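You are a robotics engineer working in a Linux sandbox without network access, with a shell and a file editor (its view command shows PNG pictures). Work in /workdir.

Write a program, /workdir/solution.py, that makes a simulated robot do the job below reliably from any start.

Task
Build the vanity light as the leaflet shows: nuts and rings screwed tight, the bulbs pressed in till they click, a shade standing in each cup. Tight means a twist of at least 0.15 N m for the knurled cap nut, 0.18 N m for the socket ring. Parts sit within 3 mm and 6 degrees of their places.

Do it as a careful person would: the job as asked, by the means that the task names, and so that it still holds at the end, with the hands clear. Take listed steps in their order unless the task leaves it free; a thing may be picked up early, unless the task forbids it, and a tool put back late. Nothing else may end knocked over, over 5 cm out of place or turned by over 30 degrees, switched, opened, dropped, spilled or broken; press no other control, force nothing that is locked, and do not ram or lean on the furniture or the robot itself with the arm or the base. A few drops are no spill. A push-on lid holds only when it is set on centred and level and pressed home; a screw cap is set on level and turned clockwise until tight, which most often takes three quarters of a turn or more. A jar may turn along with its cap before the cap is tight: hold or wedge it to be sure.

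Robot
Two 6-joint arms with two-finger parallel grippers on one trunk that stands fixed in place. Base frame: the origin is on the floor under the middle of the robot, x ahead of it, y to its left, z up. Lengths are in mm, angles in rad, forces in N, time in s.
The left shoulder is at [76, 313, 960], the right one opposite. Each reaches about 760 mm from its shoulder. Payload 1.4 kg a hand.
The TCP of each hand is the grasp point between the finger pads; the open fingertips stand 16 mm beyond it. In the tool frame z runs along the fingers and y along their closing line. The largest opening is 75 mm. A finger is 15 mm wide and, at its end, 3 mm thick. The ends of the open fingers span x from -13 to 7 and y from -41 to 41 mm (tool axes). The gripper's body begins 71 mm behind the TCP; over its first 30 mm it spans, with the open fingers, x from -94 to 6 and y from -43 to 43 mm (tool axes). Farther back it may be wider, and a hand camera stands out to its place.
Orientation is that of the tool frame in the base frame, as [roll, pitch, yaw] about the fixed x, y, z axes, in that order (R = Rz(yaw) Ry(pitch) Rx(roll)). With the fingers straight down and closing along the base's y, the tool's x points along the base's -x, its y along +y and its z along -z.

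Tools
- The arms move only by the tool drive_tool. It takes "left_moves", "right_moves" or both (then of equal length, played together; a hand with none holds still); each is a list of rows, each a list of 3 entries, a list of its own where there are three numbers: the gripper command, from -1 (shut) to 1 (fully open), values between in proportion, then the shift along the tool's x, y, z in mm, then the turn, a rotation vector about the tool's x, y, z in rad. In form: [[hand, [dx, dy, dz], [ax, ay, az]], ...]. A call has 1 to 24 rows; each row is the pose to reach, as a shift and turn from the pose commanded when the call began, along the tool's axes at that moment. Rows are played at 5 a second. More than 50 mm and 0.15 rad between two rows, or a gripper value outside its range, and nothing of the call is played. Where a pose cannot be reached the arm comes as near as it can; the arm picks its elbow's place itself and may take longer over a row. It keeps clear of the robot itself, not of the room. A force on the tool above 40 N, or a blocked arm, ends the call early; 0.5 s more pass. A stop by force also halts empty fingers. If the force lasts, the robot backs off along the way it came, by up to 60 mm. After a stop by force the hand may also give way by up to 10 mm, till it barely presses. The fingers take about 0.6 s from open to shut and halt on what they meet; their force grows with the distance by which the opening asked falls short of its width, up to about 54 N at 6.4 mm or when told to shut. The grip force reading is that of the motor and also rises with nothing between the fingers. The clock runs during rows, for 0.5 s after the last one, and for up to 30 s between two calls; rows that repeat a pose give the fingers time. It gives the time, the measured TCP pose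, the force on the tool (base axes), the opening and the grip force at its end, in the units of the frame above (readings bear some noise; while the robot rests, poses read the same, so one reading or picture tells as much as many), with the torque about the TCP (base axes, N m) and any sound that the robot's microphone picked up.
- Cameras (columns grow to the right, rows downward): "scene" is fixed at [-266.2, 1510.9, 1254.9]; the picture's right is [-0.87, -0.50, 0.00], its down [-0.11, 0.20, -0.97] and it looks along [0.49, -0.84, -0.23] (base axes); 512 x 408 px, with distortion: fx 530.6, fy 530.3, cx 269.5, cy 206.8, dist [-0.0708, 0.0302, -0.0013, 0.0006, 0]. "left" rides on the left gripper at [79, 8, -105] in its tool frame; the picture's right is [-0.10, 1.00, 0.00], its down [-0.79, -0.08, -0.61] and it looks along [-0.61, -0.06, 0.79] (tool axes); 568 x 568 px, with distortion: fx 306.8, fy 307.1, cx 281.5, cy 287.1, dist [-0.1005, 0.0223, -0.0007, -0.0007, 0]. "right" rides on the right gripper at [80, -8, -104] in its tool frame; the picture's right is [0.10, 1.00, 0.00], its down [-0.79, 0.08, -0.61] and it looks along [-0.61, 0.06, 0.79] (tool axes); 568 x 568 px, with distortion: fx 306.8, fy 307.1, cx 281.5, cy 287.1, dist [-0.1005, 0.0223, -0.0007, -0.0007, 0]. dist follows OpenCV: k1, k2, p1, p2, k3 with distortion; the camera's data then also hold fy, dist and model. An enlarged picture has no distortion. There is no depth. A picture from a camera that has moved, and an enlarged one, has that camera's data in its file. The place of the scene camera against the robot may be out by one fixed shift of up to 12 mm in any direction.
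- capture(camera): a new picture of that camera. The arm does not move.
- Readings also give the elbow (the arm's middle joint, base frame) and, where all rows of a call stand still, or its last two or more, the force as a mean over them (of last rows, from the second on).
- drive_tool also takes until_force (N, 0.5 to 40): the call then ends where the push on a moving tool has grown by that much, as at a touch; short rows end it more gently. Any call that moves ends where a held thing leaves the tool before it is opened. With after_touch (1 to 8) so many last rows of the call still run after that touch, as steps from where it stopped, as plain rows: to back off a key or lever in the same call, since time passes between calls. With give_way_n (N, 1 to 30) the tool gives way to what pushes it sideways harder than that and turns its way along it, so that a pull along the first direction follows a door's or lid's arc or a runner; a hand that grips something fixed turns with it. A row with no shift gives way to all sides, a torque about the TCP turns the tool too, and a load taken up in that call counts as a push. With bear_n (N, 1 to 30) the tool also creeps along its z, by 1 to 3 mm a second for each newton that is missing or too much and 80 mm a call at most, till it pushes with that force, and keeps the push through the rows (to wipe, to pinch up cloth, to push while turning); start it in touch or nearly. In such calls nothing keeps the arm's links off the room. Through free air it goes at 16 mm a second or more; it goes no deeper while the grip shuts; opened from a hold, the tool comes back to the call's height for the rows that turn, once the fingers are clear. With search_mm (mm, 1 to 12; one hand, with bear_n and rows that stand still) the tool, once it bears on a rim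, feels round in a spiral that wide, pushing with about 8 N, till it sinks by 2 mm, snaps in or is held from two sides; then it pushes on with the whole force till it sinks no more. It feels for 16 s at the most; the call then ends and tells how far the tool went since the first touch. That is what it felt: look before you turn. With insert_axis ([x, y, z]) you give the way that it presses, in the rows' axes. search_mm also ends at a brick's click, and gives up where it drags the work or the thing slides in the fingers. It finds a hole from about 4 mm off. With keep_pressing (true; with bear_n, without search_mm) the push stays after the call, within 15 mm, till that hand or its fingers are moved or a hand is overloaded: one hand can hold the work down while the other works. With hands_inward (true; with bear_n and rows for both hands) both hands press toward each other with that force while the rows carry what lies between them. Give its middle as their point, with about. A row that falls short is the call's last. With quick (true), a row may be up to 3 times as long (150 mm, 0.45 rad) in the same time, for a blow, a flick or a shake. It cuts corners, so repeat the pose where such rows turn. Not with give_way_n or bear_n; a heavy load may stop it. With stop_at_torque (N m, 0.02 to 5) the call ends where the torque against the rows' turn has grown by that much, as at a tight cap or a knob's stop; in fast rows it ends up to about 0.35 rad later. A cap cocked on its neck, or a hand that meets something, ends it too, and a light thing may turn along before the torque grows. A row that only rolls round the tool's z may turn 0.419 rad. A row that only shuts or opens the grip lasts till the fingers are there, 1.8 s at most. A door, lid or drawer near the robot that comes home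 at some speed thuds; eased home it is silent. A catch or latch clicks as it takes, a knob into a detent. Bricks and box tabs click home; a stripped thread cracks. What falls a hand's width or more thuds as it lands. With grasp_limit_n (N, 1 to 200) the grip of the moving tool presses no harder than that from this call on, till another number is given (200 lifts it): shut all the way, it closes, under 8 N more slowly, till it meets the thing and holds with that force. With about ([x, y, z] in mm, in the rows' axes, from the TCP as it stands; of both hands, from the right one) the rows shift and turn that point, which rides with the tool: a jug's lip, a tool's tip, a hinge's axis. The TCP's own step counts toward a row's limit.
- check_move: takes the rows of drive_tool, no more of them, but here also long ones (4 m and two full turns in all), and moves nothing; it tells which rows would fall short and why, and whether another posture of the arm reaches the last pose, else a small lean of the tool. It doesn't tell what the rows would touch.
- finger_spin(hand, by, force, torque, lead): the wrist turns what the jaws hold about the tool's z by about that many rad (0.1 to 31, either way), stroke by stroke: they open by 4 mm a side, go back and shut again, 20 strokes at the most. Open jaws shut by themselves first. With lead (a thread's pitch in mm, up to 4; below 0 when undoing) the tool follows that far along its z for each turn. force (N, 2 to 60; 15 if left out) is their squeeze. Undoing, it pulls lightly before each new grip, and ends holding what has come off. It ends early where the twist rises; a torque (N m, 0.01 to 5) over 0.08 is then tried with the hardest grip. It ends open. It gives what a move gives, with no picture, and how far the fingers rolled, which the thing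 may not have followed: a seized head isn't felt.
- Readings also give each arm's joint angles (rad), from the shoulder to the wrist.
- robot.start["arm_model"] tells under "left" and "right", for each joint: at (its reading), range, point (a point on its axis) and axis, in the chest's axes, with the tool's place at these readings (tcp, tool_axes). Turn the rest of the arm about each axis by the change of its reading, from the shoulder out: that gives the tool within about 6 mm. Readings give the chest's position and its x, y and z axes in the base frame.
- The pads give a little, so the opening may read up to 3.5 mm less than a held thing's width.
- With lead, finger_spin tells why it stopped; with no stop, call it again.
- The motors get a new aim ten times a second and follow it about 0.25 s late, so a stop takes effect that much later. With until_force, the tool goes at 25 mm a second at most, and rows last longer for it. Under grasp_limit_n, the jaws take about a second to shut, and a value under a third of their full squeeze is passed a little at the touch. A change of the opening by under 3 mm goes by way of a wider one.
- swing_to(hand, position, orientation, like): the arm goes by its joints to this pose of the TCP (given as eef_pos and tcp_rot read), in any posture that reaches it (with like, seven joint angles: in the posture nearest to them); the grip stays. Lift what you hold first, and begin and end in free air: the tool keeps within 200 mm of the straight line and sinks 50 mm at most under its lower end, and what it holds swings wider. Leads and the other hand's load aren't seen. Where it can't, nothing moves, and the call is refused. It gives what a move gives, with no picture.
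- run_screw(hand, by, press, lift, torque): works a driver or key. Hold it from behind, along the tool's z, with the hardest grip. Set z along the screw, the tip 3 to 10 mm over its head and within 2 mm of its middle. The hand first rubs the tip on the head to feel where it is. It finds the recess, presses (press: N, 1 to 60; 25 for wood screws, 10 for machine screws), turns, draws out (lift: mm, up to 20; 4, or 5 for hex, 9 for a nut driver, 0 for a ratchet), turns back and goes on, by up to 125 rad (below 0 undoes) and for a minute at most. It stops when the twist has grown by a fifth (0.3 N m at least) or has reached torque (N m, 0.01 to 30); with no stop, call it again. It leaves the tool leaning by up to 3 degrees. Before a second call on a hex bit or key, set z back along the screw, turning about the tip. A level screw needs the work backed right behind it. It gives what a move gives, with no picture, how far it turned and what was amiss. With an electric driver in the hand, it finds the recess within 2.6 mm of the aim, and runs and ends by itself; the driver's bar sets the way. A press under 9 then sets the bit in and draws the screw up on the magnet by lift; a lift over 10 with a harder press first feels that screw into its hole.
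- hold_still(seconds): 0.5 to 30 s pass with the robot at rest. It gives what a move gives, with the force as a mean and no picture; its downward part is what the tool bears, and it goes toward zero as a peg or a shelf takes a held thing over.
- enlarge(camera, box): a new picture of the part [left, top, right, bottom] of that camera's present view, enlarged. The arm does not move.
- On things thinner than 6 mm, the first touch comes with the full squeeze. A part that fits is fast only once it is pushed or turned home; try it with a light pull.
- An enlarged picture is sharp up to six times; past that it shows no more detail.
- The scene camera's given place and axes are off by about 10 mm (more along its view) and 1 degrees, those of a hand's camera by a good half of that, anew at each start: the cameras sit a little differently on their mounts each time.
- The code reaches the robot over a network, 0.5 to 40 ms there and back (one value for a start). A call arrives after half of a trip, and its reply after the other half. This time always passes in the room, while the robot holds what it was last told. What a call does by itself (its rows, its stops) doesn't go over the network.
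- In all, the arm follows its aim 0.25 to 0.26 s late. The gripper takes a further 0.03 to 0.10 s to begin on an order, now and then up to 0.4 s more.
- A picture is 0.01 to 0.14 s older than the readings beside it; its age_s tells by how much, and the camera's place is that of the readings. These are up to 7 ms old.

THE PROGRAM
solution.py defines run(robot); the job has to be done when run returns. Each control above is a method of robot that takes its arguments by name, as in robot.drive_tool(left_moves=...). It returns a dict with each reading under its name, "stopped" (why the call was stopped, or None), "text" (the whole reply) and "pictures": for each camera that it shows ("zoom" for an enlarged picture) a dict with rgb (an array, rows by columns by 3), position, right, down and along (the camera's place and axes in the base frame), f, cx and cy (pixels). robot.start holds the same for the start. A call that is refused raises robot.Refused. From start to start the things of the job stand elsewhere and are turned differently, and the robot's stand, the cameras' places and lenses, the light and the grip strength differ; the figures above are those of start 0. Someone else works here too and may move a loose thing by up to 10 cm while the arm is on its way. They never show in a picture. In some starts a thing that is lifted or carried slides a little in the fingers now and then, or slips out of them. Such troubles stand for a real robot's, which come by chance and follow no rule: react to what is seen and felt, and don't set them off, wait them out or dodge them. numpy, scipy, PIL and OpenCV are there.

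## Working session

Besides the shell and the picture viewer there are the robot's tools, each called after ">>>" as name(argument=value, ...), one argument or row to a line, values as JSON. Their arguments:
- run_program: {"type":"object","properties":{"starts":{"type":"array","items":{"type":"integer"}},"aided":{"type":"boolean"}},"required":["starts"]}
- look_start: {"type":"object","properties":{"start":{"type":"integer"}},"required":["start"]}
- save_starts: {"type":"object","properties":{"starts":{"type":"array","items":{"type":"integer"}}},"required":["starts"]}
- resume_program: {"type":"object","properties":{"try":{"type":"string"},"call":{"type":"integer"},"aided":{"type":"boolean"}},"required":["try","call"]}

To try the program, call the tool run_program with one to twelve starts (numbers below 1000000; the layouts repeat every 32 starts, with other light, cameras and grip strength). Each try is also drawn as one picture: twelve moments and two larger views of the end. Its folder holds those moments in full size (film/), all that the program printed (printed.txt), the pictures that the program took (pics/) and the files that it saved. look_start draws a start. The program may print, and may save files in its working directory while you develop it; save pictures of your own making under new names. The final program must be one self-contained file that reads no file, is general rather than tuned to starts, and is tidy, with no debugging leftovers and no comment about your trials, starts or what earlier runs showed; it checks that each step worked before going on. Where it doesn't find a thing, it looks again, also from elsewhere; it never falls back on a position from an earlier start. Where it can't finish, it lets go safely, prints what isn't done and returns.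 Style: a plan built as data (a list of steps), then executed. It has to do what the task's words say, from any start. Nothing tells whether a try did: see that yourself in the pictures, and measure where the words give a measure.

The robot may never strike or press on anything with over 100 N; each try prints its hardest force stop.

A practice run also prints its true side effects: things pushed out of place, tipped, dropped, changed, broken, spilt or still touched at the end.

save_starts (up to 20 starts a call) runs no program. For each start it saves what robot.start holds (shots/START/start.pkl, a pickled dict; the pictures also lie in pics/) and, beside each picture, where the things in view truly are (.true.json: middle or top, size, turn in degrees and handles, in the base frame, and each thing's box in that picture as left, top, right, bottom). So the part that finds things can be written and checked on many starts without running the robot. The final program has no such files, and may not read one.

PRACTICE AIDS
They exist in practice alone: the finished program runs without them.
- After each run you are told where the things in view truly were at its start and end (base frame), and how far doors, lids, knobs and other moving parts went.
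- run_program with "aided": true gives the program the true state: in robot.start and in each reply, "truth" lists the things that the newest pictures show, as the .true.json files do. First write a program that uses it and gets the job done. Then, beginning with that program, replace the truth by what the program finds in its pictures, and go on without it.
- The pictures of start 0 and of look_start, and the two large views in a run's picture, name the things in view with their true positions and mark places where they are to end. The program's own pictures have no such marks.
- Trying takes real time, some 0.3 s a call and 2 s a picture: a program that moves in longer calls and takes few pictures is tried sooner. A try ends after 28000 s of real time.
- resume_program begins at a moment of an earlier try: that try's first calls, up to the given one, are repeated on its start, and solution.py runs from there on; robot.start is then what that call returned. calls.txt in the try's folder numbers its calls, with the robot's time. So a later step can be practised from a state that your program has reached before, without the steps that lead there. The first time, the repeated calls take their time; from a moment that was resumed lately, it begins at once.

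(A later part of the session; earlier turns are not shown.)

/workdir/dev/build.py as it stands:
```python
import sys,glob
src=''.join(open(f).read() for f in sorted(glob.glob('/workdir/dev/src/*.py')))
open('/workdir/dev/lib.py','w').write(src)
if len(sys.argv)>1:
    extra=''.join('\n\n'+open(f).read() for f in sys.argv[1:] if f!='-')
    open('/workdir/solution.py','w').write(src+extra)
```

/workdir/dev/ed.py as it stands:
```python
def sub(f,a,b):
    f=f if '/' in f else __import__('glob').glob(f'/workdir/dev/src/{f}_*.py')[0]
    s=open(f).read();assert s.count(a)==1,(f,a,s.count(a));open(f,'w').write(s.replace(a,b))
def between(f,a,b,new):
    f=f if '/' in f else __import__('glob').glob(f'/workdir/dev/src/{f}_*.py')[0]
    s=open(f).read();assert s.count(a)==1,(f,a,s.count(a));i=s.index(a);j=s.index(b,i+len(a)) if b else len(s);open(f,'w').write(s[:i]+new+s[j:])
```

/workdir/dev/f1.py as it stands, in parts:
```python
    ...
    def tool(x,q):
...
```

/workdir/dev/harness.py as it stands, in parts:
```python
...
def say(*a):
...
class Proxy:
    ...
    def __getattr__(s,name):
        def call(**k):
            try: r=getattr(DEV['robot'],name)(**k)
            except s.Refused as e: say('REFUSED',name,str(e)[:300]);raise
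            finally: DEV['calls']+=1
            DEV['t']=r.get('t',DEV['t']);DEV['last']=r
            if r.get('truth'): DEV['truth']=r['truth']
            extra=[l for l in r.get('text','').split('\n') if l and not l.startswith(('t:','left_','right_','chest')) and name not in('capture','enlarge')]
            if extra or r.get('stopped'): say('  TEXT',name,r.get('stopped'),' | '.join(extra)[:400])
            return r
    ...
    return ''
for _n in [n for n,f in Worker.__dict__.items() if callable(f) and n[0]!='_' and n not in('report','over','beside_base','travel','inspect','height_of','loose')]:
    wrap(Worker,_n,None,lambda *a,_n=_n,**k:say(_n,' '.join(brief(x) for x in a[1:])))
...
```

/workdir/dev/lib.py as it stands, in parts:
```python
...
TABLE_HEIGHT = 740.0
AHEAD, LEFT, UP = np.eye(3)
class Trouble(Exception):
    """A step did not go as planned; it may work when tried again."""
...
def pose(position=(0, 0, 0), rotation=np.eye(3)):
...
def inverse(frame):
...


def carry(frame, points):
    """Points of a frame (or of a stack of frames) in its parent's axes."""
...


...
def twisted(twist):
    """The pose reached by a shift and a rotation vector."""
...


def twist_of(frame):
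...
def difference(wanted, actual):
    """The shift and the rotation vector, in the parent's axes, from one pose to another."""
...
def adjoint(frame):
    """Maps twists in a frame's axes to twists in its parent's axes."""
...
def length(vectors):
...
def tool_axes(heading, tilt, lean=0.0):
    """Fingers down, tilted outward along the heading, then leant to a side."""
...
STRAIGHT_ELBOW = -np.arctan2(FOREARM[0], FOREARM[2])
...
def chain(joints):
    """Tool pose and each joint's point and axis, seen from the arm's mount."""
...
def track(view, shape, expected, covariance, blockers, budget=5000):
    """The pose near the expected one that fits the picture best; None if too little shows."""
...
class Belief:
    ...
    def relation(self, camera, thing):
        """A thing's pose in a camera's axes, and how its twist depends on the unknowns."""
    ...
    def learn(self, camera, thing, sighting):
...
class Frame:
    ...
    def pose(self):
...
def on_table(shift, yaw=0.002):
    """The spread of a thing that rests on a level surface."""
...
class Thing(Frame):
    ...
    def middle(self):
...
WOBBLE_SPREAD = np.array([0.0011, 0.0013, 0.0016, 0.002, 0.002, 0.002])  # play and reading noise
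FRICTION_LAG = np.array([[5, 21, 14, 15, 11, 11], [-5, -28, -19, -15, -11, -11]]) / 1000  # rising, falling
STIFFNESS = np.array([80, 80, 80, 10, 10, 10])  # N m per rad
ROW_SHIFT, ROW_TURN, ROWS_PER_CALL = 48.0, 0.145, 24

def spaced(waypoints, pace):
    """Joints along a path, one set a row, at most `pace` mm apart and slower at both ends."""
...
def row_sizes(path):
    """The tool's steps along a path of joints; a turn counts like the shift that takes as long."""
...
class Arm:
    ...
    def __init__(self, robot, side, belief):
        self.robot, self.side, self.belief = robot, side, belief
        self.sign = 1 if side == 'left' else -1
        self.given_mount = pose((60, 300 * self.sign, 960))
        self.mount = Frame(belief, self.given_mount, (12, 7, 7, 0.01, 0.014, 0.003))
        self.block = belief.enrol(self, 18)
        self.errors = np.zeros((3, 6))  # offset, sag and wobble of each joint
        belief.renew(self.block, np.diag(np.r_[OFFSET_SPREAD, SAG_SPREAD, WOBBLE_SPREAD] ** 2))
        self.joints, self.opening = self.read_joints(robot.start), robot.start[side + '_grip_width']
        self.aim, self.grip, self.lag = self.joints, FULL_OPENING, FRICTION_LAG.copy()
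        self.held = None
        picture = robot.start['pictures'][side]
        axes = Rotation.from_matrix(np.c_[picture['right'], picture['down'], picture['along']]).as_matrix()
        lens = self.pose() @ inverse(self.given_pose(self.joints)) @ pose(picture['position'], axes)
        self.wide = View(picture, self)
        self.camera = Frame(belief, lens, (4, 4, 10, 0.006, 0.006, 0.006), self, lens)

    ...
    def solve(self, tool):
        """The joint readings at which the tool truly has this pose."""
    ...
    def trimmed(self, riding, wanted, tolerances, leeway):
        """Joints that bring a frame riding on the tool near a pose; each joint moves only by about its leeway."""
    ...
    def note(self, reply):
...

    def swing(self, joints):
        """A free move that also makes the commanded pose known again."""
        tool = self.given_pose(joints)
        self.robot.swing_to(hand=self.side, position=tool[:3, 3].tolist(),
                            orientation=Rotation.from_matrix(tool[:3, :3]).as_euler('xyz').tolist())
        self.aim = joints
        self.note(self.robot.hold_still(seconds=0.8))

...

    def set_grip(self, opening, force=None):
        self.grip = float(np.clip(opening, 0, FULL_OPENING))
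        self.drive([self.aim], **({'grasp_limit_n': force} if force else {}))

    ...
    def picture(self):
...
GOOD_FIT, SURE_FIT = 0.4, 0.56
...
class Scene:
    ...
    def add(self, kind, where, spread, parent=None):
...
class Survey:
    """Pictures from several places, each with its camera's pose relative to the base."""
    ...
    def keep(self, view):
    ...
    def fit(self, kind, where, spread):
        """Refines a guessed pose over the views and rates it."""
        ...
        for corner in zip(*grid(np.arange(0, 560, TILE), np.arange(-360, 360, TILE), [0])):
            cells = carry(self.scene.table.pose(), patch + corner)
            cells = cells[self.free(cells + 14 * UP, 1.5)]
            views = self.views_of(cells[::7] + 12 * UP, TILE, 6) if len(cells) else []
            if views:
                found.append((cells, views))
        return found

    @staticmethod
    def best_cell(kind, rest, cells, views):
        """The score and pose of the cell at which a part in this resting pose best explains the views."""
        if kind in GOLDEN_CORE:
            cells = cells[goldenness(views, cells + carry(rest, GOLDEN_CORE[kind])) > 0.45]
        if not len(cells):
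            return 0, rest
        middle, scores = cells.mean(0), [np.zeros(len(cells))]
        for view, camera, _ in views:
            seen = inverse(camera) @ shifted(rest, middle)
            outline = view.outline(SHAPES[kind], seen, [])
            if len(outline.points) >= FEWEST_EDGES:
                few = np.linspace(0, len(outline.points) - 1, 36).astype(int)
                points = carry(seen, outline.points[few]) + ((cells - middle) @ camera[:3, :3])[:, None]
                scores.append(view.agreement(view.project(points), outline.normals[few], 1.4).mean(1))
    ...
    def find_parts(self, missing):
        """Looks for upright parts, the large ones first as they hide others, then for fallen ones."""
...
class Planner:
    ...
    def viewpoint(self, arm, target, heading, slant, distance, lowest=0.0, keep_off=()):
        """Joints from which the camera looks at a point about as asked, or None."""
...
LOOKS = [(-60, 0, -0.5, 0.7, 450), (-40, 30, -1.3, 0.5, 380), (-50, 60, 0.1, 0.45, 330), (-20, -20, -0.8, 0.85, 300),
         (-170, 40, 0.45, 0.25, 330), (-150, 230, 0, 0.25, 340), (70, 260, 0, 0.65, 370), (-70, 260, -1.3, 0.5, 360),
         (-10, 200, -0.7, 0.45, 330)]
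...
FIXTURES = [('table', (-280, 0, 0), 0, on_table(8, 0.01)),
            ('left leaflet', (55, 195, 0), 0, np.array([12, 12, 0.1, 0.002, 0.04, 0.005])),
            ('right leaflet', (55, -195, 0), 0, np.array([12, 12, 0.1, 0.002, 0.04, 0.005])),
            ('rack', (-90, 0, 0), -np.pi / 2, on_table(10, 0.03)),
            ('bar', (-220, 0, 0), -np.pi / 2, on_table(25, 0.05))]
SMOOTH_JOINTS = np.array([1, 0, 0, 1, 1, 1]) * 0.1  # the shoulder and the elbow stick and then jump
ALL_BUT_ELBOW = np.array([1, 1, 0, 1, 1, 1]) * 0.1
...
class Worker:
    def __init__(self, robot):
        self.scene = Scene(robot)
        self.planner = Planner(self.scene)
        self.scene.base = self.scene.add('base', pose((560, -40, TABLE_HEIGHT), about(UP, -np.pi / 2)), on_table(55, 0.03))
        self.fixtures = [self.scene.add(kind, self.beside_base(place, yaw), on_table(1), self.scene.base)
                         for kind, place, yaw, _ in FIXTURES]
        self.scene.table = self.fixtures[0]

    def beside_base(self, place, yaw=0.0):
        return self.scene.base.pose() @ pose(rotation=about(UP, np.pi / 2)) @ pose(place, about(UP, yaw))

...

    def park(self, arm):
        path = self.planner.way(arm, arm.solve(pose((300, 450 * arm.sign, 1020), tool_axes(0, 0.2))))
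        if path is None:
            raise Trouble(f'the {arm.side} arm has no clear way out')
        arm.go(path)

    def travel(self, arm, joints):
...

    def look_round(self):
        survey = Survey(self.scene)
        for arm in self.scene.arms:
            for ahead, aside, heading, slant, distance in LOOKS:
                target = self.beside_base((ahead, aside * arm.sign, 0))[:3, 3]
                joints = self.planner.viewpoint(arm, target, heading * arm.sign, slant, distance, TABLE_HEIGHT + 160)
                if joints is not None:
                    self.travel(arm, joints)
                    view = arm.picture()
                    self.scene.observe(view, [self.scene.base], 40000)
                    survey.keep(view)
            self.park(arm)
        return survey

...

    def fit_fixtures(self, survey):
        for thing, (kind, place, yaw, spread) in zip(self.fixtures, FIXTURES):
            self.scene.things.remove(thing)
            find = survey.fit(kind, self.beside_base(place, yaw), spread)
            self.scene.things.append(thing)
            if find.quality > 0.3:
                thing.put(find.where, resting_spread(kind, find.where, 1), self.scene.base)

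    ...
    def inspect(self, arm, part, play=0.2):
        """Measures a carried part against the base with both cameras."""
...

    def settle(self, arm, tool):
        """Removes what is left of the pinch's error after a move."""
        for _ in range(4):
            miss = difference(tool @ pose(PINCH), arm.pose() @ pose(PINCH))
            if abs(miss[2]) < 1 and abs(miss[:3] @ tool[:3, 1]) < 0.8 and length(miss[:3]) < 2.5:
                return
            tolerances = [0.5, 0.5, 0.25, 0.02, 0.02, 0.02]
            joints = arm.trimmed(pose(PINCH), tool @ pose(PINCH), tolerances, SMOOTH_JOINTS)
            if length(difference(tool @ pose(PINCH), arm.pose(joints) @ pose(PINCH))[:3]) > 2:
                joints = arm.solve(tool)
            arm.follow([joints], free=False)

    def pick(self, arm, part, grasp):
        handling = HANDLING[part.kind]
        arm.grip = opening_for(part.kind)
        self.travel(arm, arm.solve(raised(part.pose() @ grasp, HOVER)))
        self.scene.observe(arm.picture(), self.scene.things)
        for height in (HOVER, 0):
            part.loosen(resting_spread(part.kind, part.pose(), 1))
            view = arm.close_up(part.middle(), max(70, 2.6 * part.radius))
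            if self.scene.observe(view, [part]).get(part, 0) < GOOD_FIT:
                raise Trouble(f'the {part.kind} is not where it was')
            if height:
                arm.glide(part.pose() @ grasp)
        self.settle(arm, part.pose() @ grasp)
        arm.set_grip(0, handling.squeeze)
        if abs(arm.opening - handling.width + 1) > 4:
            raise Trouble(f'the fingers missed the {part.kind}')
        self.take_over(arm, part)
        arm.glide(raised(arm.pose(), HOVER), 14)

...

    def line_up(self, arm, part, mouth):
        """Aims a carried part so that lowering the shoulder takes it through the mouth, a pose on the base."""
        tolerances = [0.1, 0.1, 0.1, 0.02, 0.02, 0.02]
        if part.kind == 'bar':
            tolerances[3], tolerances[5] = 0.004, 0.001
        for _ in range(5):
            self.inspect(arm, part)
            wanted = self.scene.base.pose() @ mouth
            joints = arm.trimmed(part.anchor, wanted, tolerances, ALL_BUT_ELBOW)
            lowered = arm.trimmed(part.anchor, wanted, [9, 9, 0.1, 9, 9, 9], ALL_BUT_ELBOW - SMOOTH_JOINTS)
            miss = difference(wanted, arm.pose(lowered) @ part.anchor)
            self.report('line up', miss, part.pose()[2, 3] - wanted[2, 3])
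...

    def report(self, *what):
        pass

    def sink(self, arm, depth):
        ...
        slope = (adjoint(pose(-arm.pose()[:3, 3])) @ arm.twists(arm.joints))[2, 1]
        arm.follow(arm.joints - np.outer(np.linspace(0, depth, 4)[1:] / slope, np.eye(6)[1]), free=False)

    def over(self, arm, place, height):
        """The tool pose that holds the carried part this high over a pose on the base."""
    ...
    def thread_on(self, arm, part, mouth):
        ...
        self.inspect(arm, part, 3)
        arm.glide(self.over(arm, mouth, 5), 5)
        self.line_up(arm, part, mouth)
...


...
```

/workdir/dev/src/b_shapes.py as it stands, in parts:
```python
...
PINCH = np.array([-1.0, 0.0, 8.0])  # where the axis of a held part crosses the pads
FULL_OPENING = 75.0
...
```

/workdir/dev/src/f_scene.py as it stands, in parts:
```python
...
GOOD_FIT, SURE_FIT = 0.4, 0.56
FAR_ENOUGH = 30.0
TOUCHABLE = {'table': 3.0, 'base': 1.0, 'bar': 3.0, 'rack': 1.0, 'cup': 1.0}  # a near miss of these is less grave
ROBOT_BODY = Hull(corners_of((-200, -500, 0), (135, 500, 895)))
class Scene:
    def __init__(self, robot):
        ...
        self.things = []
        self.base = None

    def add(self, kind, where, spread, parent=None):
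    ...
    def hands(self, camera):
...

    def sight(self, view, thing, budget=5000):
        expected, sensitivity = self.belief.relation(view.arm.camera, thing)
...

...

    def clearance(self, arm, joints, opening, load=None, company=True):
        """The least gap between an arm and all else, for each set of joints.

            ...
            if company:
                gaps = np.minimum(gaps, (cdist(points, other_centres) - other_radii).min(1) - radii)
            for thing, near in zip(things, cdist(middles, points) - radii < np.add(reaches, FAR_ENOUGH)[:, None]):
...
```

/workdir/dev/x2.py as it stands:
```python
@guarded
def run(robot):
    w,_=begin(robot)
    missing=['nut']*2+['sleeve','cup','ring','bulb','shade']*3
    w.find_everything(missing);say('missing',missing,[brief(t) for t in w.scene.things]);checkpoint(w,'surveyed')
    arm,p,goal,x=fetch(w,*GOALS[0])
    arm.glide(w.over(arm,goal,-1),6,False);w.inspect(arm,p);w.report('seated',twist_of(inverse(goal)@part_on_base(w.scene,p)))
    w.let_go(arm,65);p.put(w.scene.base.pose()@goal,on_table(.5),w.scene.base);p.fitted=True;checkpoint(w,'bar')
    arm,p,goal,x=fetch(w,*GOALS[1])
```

View /workdir/view/m.png

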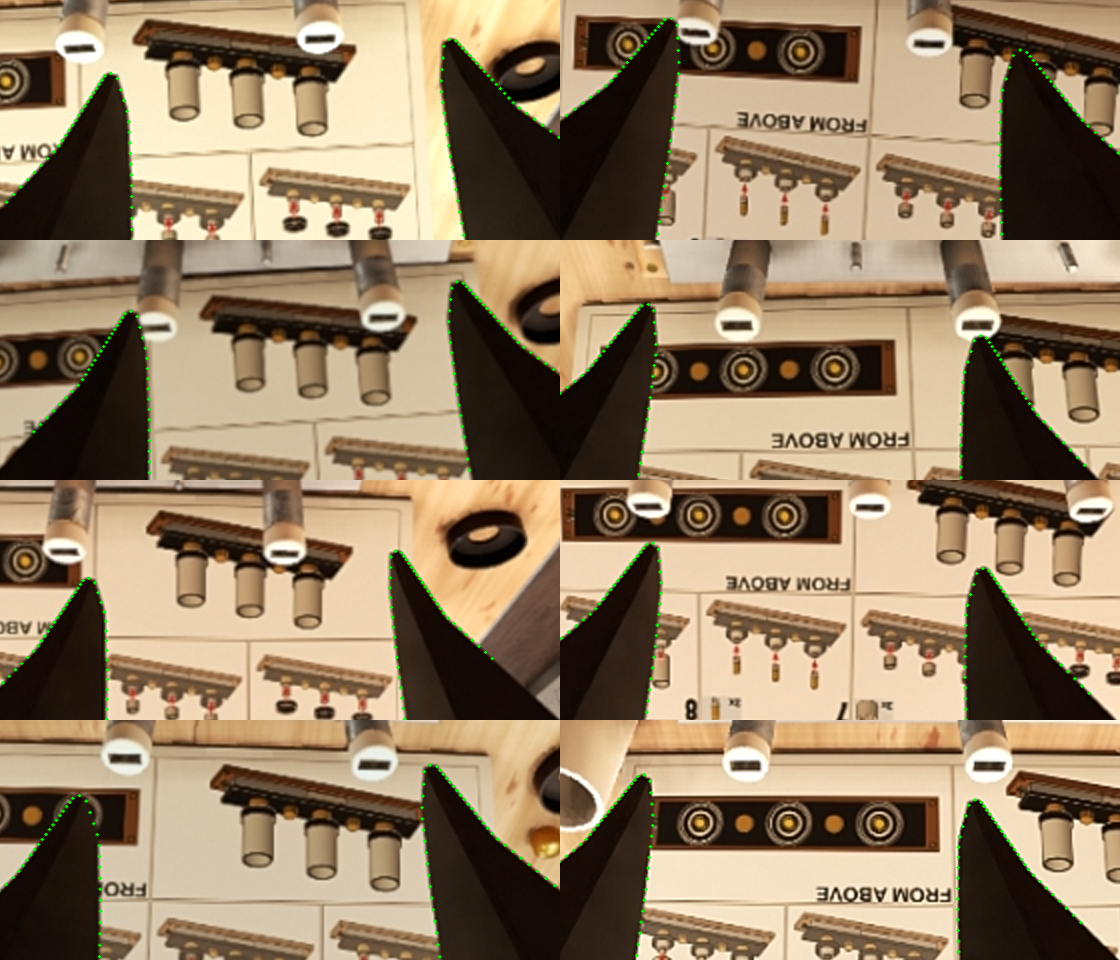

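```bash
cd /workdir/dev; python3 - <<'E'
from ed import *
between('f','    def sight(self','    def clearance','''    def sight(self, view, thing, blockers, budget, tries):
        """The best fit of a thing; until one is sure, further tries start from other likely poses."""
        expected, sensitivity = self.belief.relation(view.arm.camera, thing)
        covariance = sensitivity @ self.belief.covariance @ sensitivity.T
        fits = [track(view, thing.shape, expected, covariance, blockers, budget)]
        for twist in self.random.multivariate_normal(np.zeros(6), covariance, tries - 1):
            if fits[-1] and fits[-1].quality > SURE_FIT:
                break
            fits.append(track(view, thing.shape, expected @ twisted(twist), covariance / 5, blockers, budget))
        return max(filter(None, fits), key=lambda fit: fit.quality, default=None)

    def see_fingers(self, view):
        """Learns where a camera sits on its hand from the open fingers in its picture."""
        sighting = self.sight(view, self.fingers[view.arm], [], 10000, 5)
        if sighting and sighting.quality > SURE_FIT:
            self.belief.learn(view.arm.camera, self.fingers[view.arm], sighting)

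    def observe(self, view, things, budget=5000, tries=1, enough=GOOD_FIT):
        """Learns from one picture; returns how well each thing fitted that should show in it."""
        fits = {}
        for thing in things:
            camera = view.arm.camera.pose()
            blockers = self.hands(camera) + self.blockers(camera, thing.middle(), thing.radius, thing)
            sighting = self.sight(view, thing, blockers, budget, tries)
            if sighting:
                fits[thing] = sighting.quality
                if sighting.quality > enough:
                    self.belief.learn(view.arm.camera, thing, sighting)
        return fits

''')
sub('f',"        self.base = None\n","        self.base = self.table = None\n        self.random = np.random.default_rng(0)\n")
sub('f',"(cdist(points, other_centres) - other_radii).min(1) - radii)","(cdist(points, other_centres) - other_radii).min(1) - radii - ELBOW_ROOM)")
sub('f',"FAR_ENOUGH = 30.0\n","FAR_ENOUGH, ELBOW_ROOM = 30.0, 15.0\n")
sub('e',"FRICTION_LAG = np.array([[5, 21, 14, 15, 11, 11], [-5, -28, -19, -15, -11, -11]]) / 1000  # rising, falling\n",
"FRICTION_LAG = np.array([4.5, 24, 16, 15, 11, 11]) / 1000  # how far a moving joint trails its aim\nRESTING_LAG = np.array([0, -3, -3, 0, 0, 0]) / 1000\n")
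sub('e',"self.aim, self.grip, self.lag = self.joints, FULL_OPENING, FRICTION_LAG.copy()","self.aim, self.grip = self.joints, FULL_OPENING")
between('e','    def swing(self','    def set_grip','''    def rows(self, aims):
        """The rows of drive_tool that lead from the present aim through these."""
        steps = [twist_of(step) for step in inverse(chain(self.aim)[0]) @ chain(aims)[0]]
        return [[2 * self.grip / FULL_OPENING - 1, step[:3].tolist(), step[3:].tolist()] for step in steps]

    def drive(self, aims, **options):
        """Commands these joints, a row each, with the present grip."""
        aims = np.vstack([self.aim, aims])
        aims[:, 2] = np.maximum(aims[:, 2], STRAIGHT_ELBOW + 0.05)
        while (long := np.flatnonzero(row_sizes(aims) > ROW_SHIFT)).size:
            aims = np.insert(aims, long + 1, (aims[long] + aims[long + 1]) / 2, 0)
        for some in np.array_split(aims[1:], (len(aims) - 2) // ROWS_PER_CALL + 1):
            reply = self.robot.drive_tool(**{self.side + '_moves': self.rows(some)}, **options)
            self.note(reply)
            self.aim = some[-1]
            if reply['stopped'] or 'out of reach' in reply['text']:
                self.aim = self.joints
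                raise Trouble(f'the {self.side} arm was stopped: {reply["stopped"] or "out of reach"}')

    def lead(self, joints, force):
        """How far the aim has to lie beyond these joints to bear the load and press with a force."""
        if not self.held:
            return RESTING_LAG
        twists = adjoint(pose(-carry(self.pose(joints), self.held.anchor[:3, 3]))) @ self.twists(joints)
        return RESTING_LAG + (force + WEIGHTS.get(self.held.kind, 0.2) * UP) @ twists[:3] / 1000 / STIFFNESS

    def follow(self, path, force=0.0, rest=1):
        """Makes the readings follow these joints by leading each moving joint by its friction lag."""
        at, way, aims = self.joints, np.zeros(6), []
        for joints in path:
            moving = np.abs(joints - at) > 0.0005
            way, at = np.where(moving, np.sign(joints - at), way), np.where(moving, joints, at)
            aims.append(joints + way * FRICTION_LAG + self.lead(joints, force))
        self.drive(aims + aims[-1:] * rest)

    def go(self, waypoints, pace=36.0, **options):
        self.follow(spaced([self.joints] + list(waypoints), pace), **options)

    def glide(self, tool, pace=10.0, rest=2, **options):
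        """Goes straight to a tool pose."""
        start = self.pose()
        step = twist_of(inverse(start) @ tool)
        self.go(self.solve(start @ twisted(np.outer(np.linspace(0, 1, 5)[1:], step))), pace, rest=rest, **options)

''')
sub('e',"ROW_SHIFT, ROW_TURN,","WEIGHTS = {'bar': 1.8, 'shade': 0.8}\nROW_SHIFT, ROW_TURN,")
between('i',"        self.fixtures = [self","    def beside_base","\n")
between('i',"    def look_round","    def fit_fixtures",'''    def look_at(self, arm, ahead, aside, heading, slant, distance):
        """A picture of a place near the base, which also calibrates the arm; None if that fails."""
        target = self.beside_base((ahead, aside * arm.sign, 0))[:3, 3]
        joints = self.planner.viewpoint(arm, target, heading * arm.sign, slant, distance, TABLE_HEIGHT + 160)
        if joints is None:
            return None
        arm.grip = FULL_OPENING
        self.travel(arm, joints)
        view = arm.picture()
        self.scene.see_fingers(view)
        fits = self.scene.observe(view, [self.scene.base], 10000, 1 if arm.calibrated else 30, SURE_FIT)
        arm.calibrated |= fits.get(self.scene.base, 0) > SURE_FIT
        return view if arm.calibrated else None

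    def find_base(self):
        for arm in self.scene.arms:
            self.travel(arm, self.parked(arm))
        for arm in self.scene.arms:
            if any(self.look_at(arm, *look) for look in LOOKS[:3] for ahead in (0,)):
                break
            self.park(arm)
        self.fixtures = [self.scene.add(kind, self.beside_base(place, yaw), on_table(1), self.scene.base)
                         for kind, place, yaw, _ in FIXTURES]
        self.scene.table = self.fixtures[0]

    def look_round(self):
        survey = Survey(self.scene)
        for arm in self.scene.arms:
            for view in filter(None, (self.look_at(arm, *look) for look in LOOKS)):
                survey.keep(view)
            self.park(arm)
        return survey

    def find_everything(self, missing):
        self.find_base()
        survey = self.look_round()
        self.fit_fixtures(survey)
        survey.find_parts(missing)
        self.fit_fixtures(survey)

''')
sub('e',"        self.held = None\n","        self.held, self.calibrated = None, False\n")
sub('i',"""    def park(self, arm):
        path = self.planner.way(arm, arm.solve(pose((300, 450 * arm.sign, 1020), tool_axes(0, 0.2))))
""","""    @staticmethod
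    def parked(arm):
        return arm.solve(pose((300, 450 * arm.sign, 1020), tool_axes(0, 0.2)))

    def park(self, arm):
        path = self.planner.way(arm, self.parked(arm))
""")
between('i',"    def settle","    def pick",'''    def settle(self, arm, tool):
        """Removes what is left of the pinch's error after a move."""
        wanted, tolerances = tool @ pose(PINCH), [1, 1, 0.3, 0.01, 0.01, 0.02]
        for _ in range(5):
            miss = difference(wanted, arm.pose() @ pose(PINCH))
            self.report('settle', miss)
            if -0.8 < miss[2] < 1.5 and abs(miss[:3] @ tool[:3, 1]) < 1.5 and abs(miss[:3] @ np.cross(tool[:3, 1], UP)) < 2:
                return
            joints = arm.trimmed(pose(PINCH), wanted, tolerances, ALL_BUT_ELBOW)
            if length(difference(wanted, arm.pose(joints) @ pose(PINCH))[:3]) > 1.5:
                joints = arm.solve(tool)
            arm.follow([np.where(np.abs(joints - arm.joints) > 0.001, joints, arm.joints)], rest=2)

''')
between('i',"    def line_up","    def report",'''    def aim_error(self, arm, mouth):
        """By how much the carried part would miss the mouth if the shoulder alone lowered it."""
        wanted = self.scene.base.pose() @ mouth
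        lowered = arm.trimmed(arm.held.anchor, wanted, [9, 9, 0.1, 9, 9, 9], ALL_BUT_ELBOW - SMOOTH_JOINTS)
        miss = difference(wanted, arm.pose(lowered) @ arm.held.anchor)
        self.report('aim', miss, arm.held.pose()[2, 3] - wanted[2, 3])
        return length(miss[:2]) + {'bar': 110, 'bulb': 6}.get(arm.held.kind, 0) * abs(miss[5])

    def line_up(self, arm, part, mouth):
        """Aims a carried part at the mouth, a pose on the base, with the joints that move smoothly."""
        tolerances = [0.1, 0.1, 0.1, 0.004, 0.02, 0.001] if part.kind == 'bar' else [0.1, 0.1, 0.1, 0.02, 0.02, 0.02]
        for _ in range(3):
            self.inspect(arm, part)
            if self.aim_error(arm, mouth) < 0.5:
                return
            urge = np.zeros(6)
            for _ in range(6):
                before = arm.joints
                step = arm.trimmed(part.anchor, self.scene.base.pose() @ mouth, tolerances, ALL_BUT_ELBOW) - before
                step *= np.abs(step) * SMOOTH_JOINTS / 0.1 > [0.0005, 0, 0, 0.001, 0.001, 0.002]
                arm.follow([before + step + urge * (urge * step > 0)], rest=2)
                urge = np.where((arm.joints - before) * step < 0.4 * step ** 2, urge + 0.2 * FRICTION_LAG * np.sign(step), 0)
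                if self.aim_error(arm, mouth) < 0.35:
                    break

''')
sub('i',"np.eye(6)[1]), free=False)","np.eye(6)[1]))")
sub('i',"self.over(arm, mouth, 5), 5)","self.over(arm, mouth, 6), 5)")
sub('./harness.py',"not l.startswith(('t:','left_','right_','chest'))","not l.startswith(('t:','left_','right_','chest','left joints','right joints'))")
sub('./harness.py',"('report','over',","('report','aim_error','parked','look_at','over',")
sub('./x2.py',"6,False)","6)")
E
cat >> x2.py <<'E'
    say(robot.check_move(**{arm.side+'_moves':[[-1,[0,0,-30],[0,0,0]],[-1,[0,0,400],[0,0,0]]]}))
E
python3 build.py harness.py x1.py x2.py; python3 -c "
import sys;sys.path.insert(0,'/workdir');import solution"
```

```text
(no output)
```

>>> run_program(
  starts=[1,2],
  aided=true,
)

```text
start 1: the program ran to its end; ended at 98 s after 44 calls; force stops 0; side effects: none; picture: runs/011_start1/film.png
truly, at the start (base frame, mm): cover bar middle [272.0, 16.0, 744.0], turned -90.0 degrees; stem sleeve middle [303.0, 248.0, 750.0], turned -79.0 degrees; shade cup middle [349.0, 80.0, 748.0], turned 5.0 degrees; opal shade middle [266.0, -196.0, 782.0], turned -173.0 degrees; stem sleeve middle [354.0, 321.0, 750.0], turned 68.0 degrees; shade cup middle [432.0, 359.0, 748.0], turned 128.0 degrees; opal shade middle [471.0, -213.0, 782.0], turned -65.0 degrees; stem sleeve middle [512.0, 359.0, 750.0], turned 170.0 degrees; shade cup middle [621.0, 361.0, 748.0], turned 26.0 degrees; opal shade middle [708.0, -204.0, 782.0], turned -106.0 degrees; knurled cap nut middle [362.0, 203.0, 749.0], turned 1.0 degrees; knurled cap nut middle [346.0, -48.0, 749.0], turned -6.0 degrees; socket ring middle [433.0, 41.0, 753.0], turned -122.0 degrees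; capsule bulb middle [237.0, 226.0, 766.0], turned 110.0 degrees; socket ring middle [411.0, -35.0, 753.0], turned 119.0 degrees; capsule bulb middle [247.0, 287.0, 766.0], turned -65.0 degrees
truly, at the end (base frame, mm): cover bar middle [272.0, 16.0, 744.0], turned -90.0 degrees; stem sleeve middle [303.0, 248.0, 750.0], turned -79.0 degrees; shade cup middle [349.0, 80.0, 748.0], turned 5.0 degrees; opal shade middle [266.0, -196.0, 782.0], turned -173.0 degrees; stem sleeve middle [354.0, 321.0, 750.0], turned 68.0 degrees; shade cup middle [432.0, 359.0, 748.0], turned 128.0 degrees; opal shade middle [471.0, -213.0, 782.0], turned -65.0 degrees; stem sleeve middle [512.0, 359.0, 750.0], turned 170.0 degrees; shade cup middle [621.0, 361.0, 748.0], turned 26.0 degrees; knurled cap nut middle [362.0, 203.0, 749.0], turned 1.0 degrees; knurled cap nut middle [346.0, -48.0, 749.0], turned -6.0 degrees; socket ring middle [433.0, 41.0, 753.0], turned -122.0 degrees; capsule bulb middle [237.0, 226.0, 766.0], turned 110.0 degrees; socket ring middle [411.0, -35.0, 753.0], turned 119.0 degrees; capsule bulb middle [247.0, 287.0, 766.0], turned -65.0 degrees; socket ring middle [366.0, -215.0, 753.0], turned -77.0 degrees
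path)
    ~~~~~~^^^^^^
  File "solution.py", line 836, in go
    self.follow(spaced([self.joints] + list(waypoints), pace), **options)
    ~~~~~~~~~~~^^^^^^^^^^^^^^^^^^^^^^^^^^^^^^^^^^^^^^^^^^^^^^^^^^^^^^^^^^
  File "solution.py", line 1527, in g
    try: r=f(*a,**k)
           ~^^^^^^^^
  File "solution.py", line 833, in follow
    self.drive(aims + aims[-1:] * rest)
    ~~~~~~~~~~^^^^^^^^^^^^^^^^^^^^^^^^^
  File "solution.py", line 817, in drive
    raise Trouble(f'the {self.side} arm was stopped: {reply["stopped"] or "out of reach"}')
DEVMAIN.Trouble: the left arm was stopped: out of reach

start 2: the program ran to its end; ended at 184 s after 119 calls; force stops 0; side effects: light nut is still touched; picture: runs/011_start2/film.png
truly, at the start (base frame, mm): cover bar middle [311.0, -72.0, 744.0], turned -90.0 degrees; stem sleeve middle [464.0, 122.0, 750.0], turned -61.0 degrees; shade cup middle [336.0, 181.0, 748.0], turned -73.0 degrees; opal shade middle [354.0, -361.0, 782.0], turned 110.0 degrees; stem sleeve middle [423.0, 180.0, 750.0], turned 51.0 degrees; shade cup middle [490.0, 229.0, 748.0], turned 176.0 degrees; opal shade middle [405.0, -282.0, 782.0], turned 171.0 degrees; stem sleeve middle [397.0, -34.0, 750.0], turned -32.0 degrees; shade cup middle [557.0, 145.0, 748.0], turned -96.0 degrees; opal shade middle [692.0, -353.0, 782.0], turned 151.0 degrees; knurled cap nut middle [379.0, 59.0, 749.0], turned 126.0 degrees; knurled cap nut middle [510.0, -293.0, 749.0], turned 124.0 degrees; socket ring middle [455.0, -187.0, 753.0], turned 102.0 degrees; capsule bulb middle [344.0, -298.0, 766.0], turned -115.0 degrees; socket ring middle [390.0, -199.0, 753.0], turned -172.0 degrees; capsule bulb middle [297.0, -300.0, 766.0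], turned -137.0 degrees
truly, at the end (base frame, mm): cover bar middle [540.0, -80.0, 774.0], turned -90.0 degrees; stem sleeve middle [464.0, 122.0, 750.0], turned -61.0 degrees; shade cup middle [336.0, 181.0, 748.0], turned -73.0 degrees; opal shade middle [354.0, -361.0, 782.0], turned 110.0 degrees; stem sleeve middle [423.0, 180.0, 750.0], turned 51.0 degrees; shade cup middle [490.0, 229.0, 748.0], turned 176.0 degrees; opal shade middle [405.0, -282.0, 782.0], turned 171.0 degrees; stem sleeve middle [397.0, -34.0, 750.0], turned -32.0 degrees; shade cup middle [557.0, 145.0, 748.0], turned -96.0 degrees; opal shade middle [692.0, -353.0, 782.0], turned 151.0 degrees; knurled cap nut middle [379.0, 59.0, 749.0], turned 126.0 degrees; knurled cap nut middle [540.0, -135.0, 794.0], turned 173.0 degrees; socket ring middle [455.0, -187.0, 753.0], turned 102.0 degrees; capsule bulb middle [344.0, -298.0, 766.0], turned -115.0 degrees; socket ring middle [390.0, -199.0, 753.0], turned -172.0 degrees; capsule bulb middle [297.0, -300.0, 766.0], turned -137.0 degrees
```

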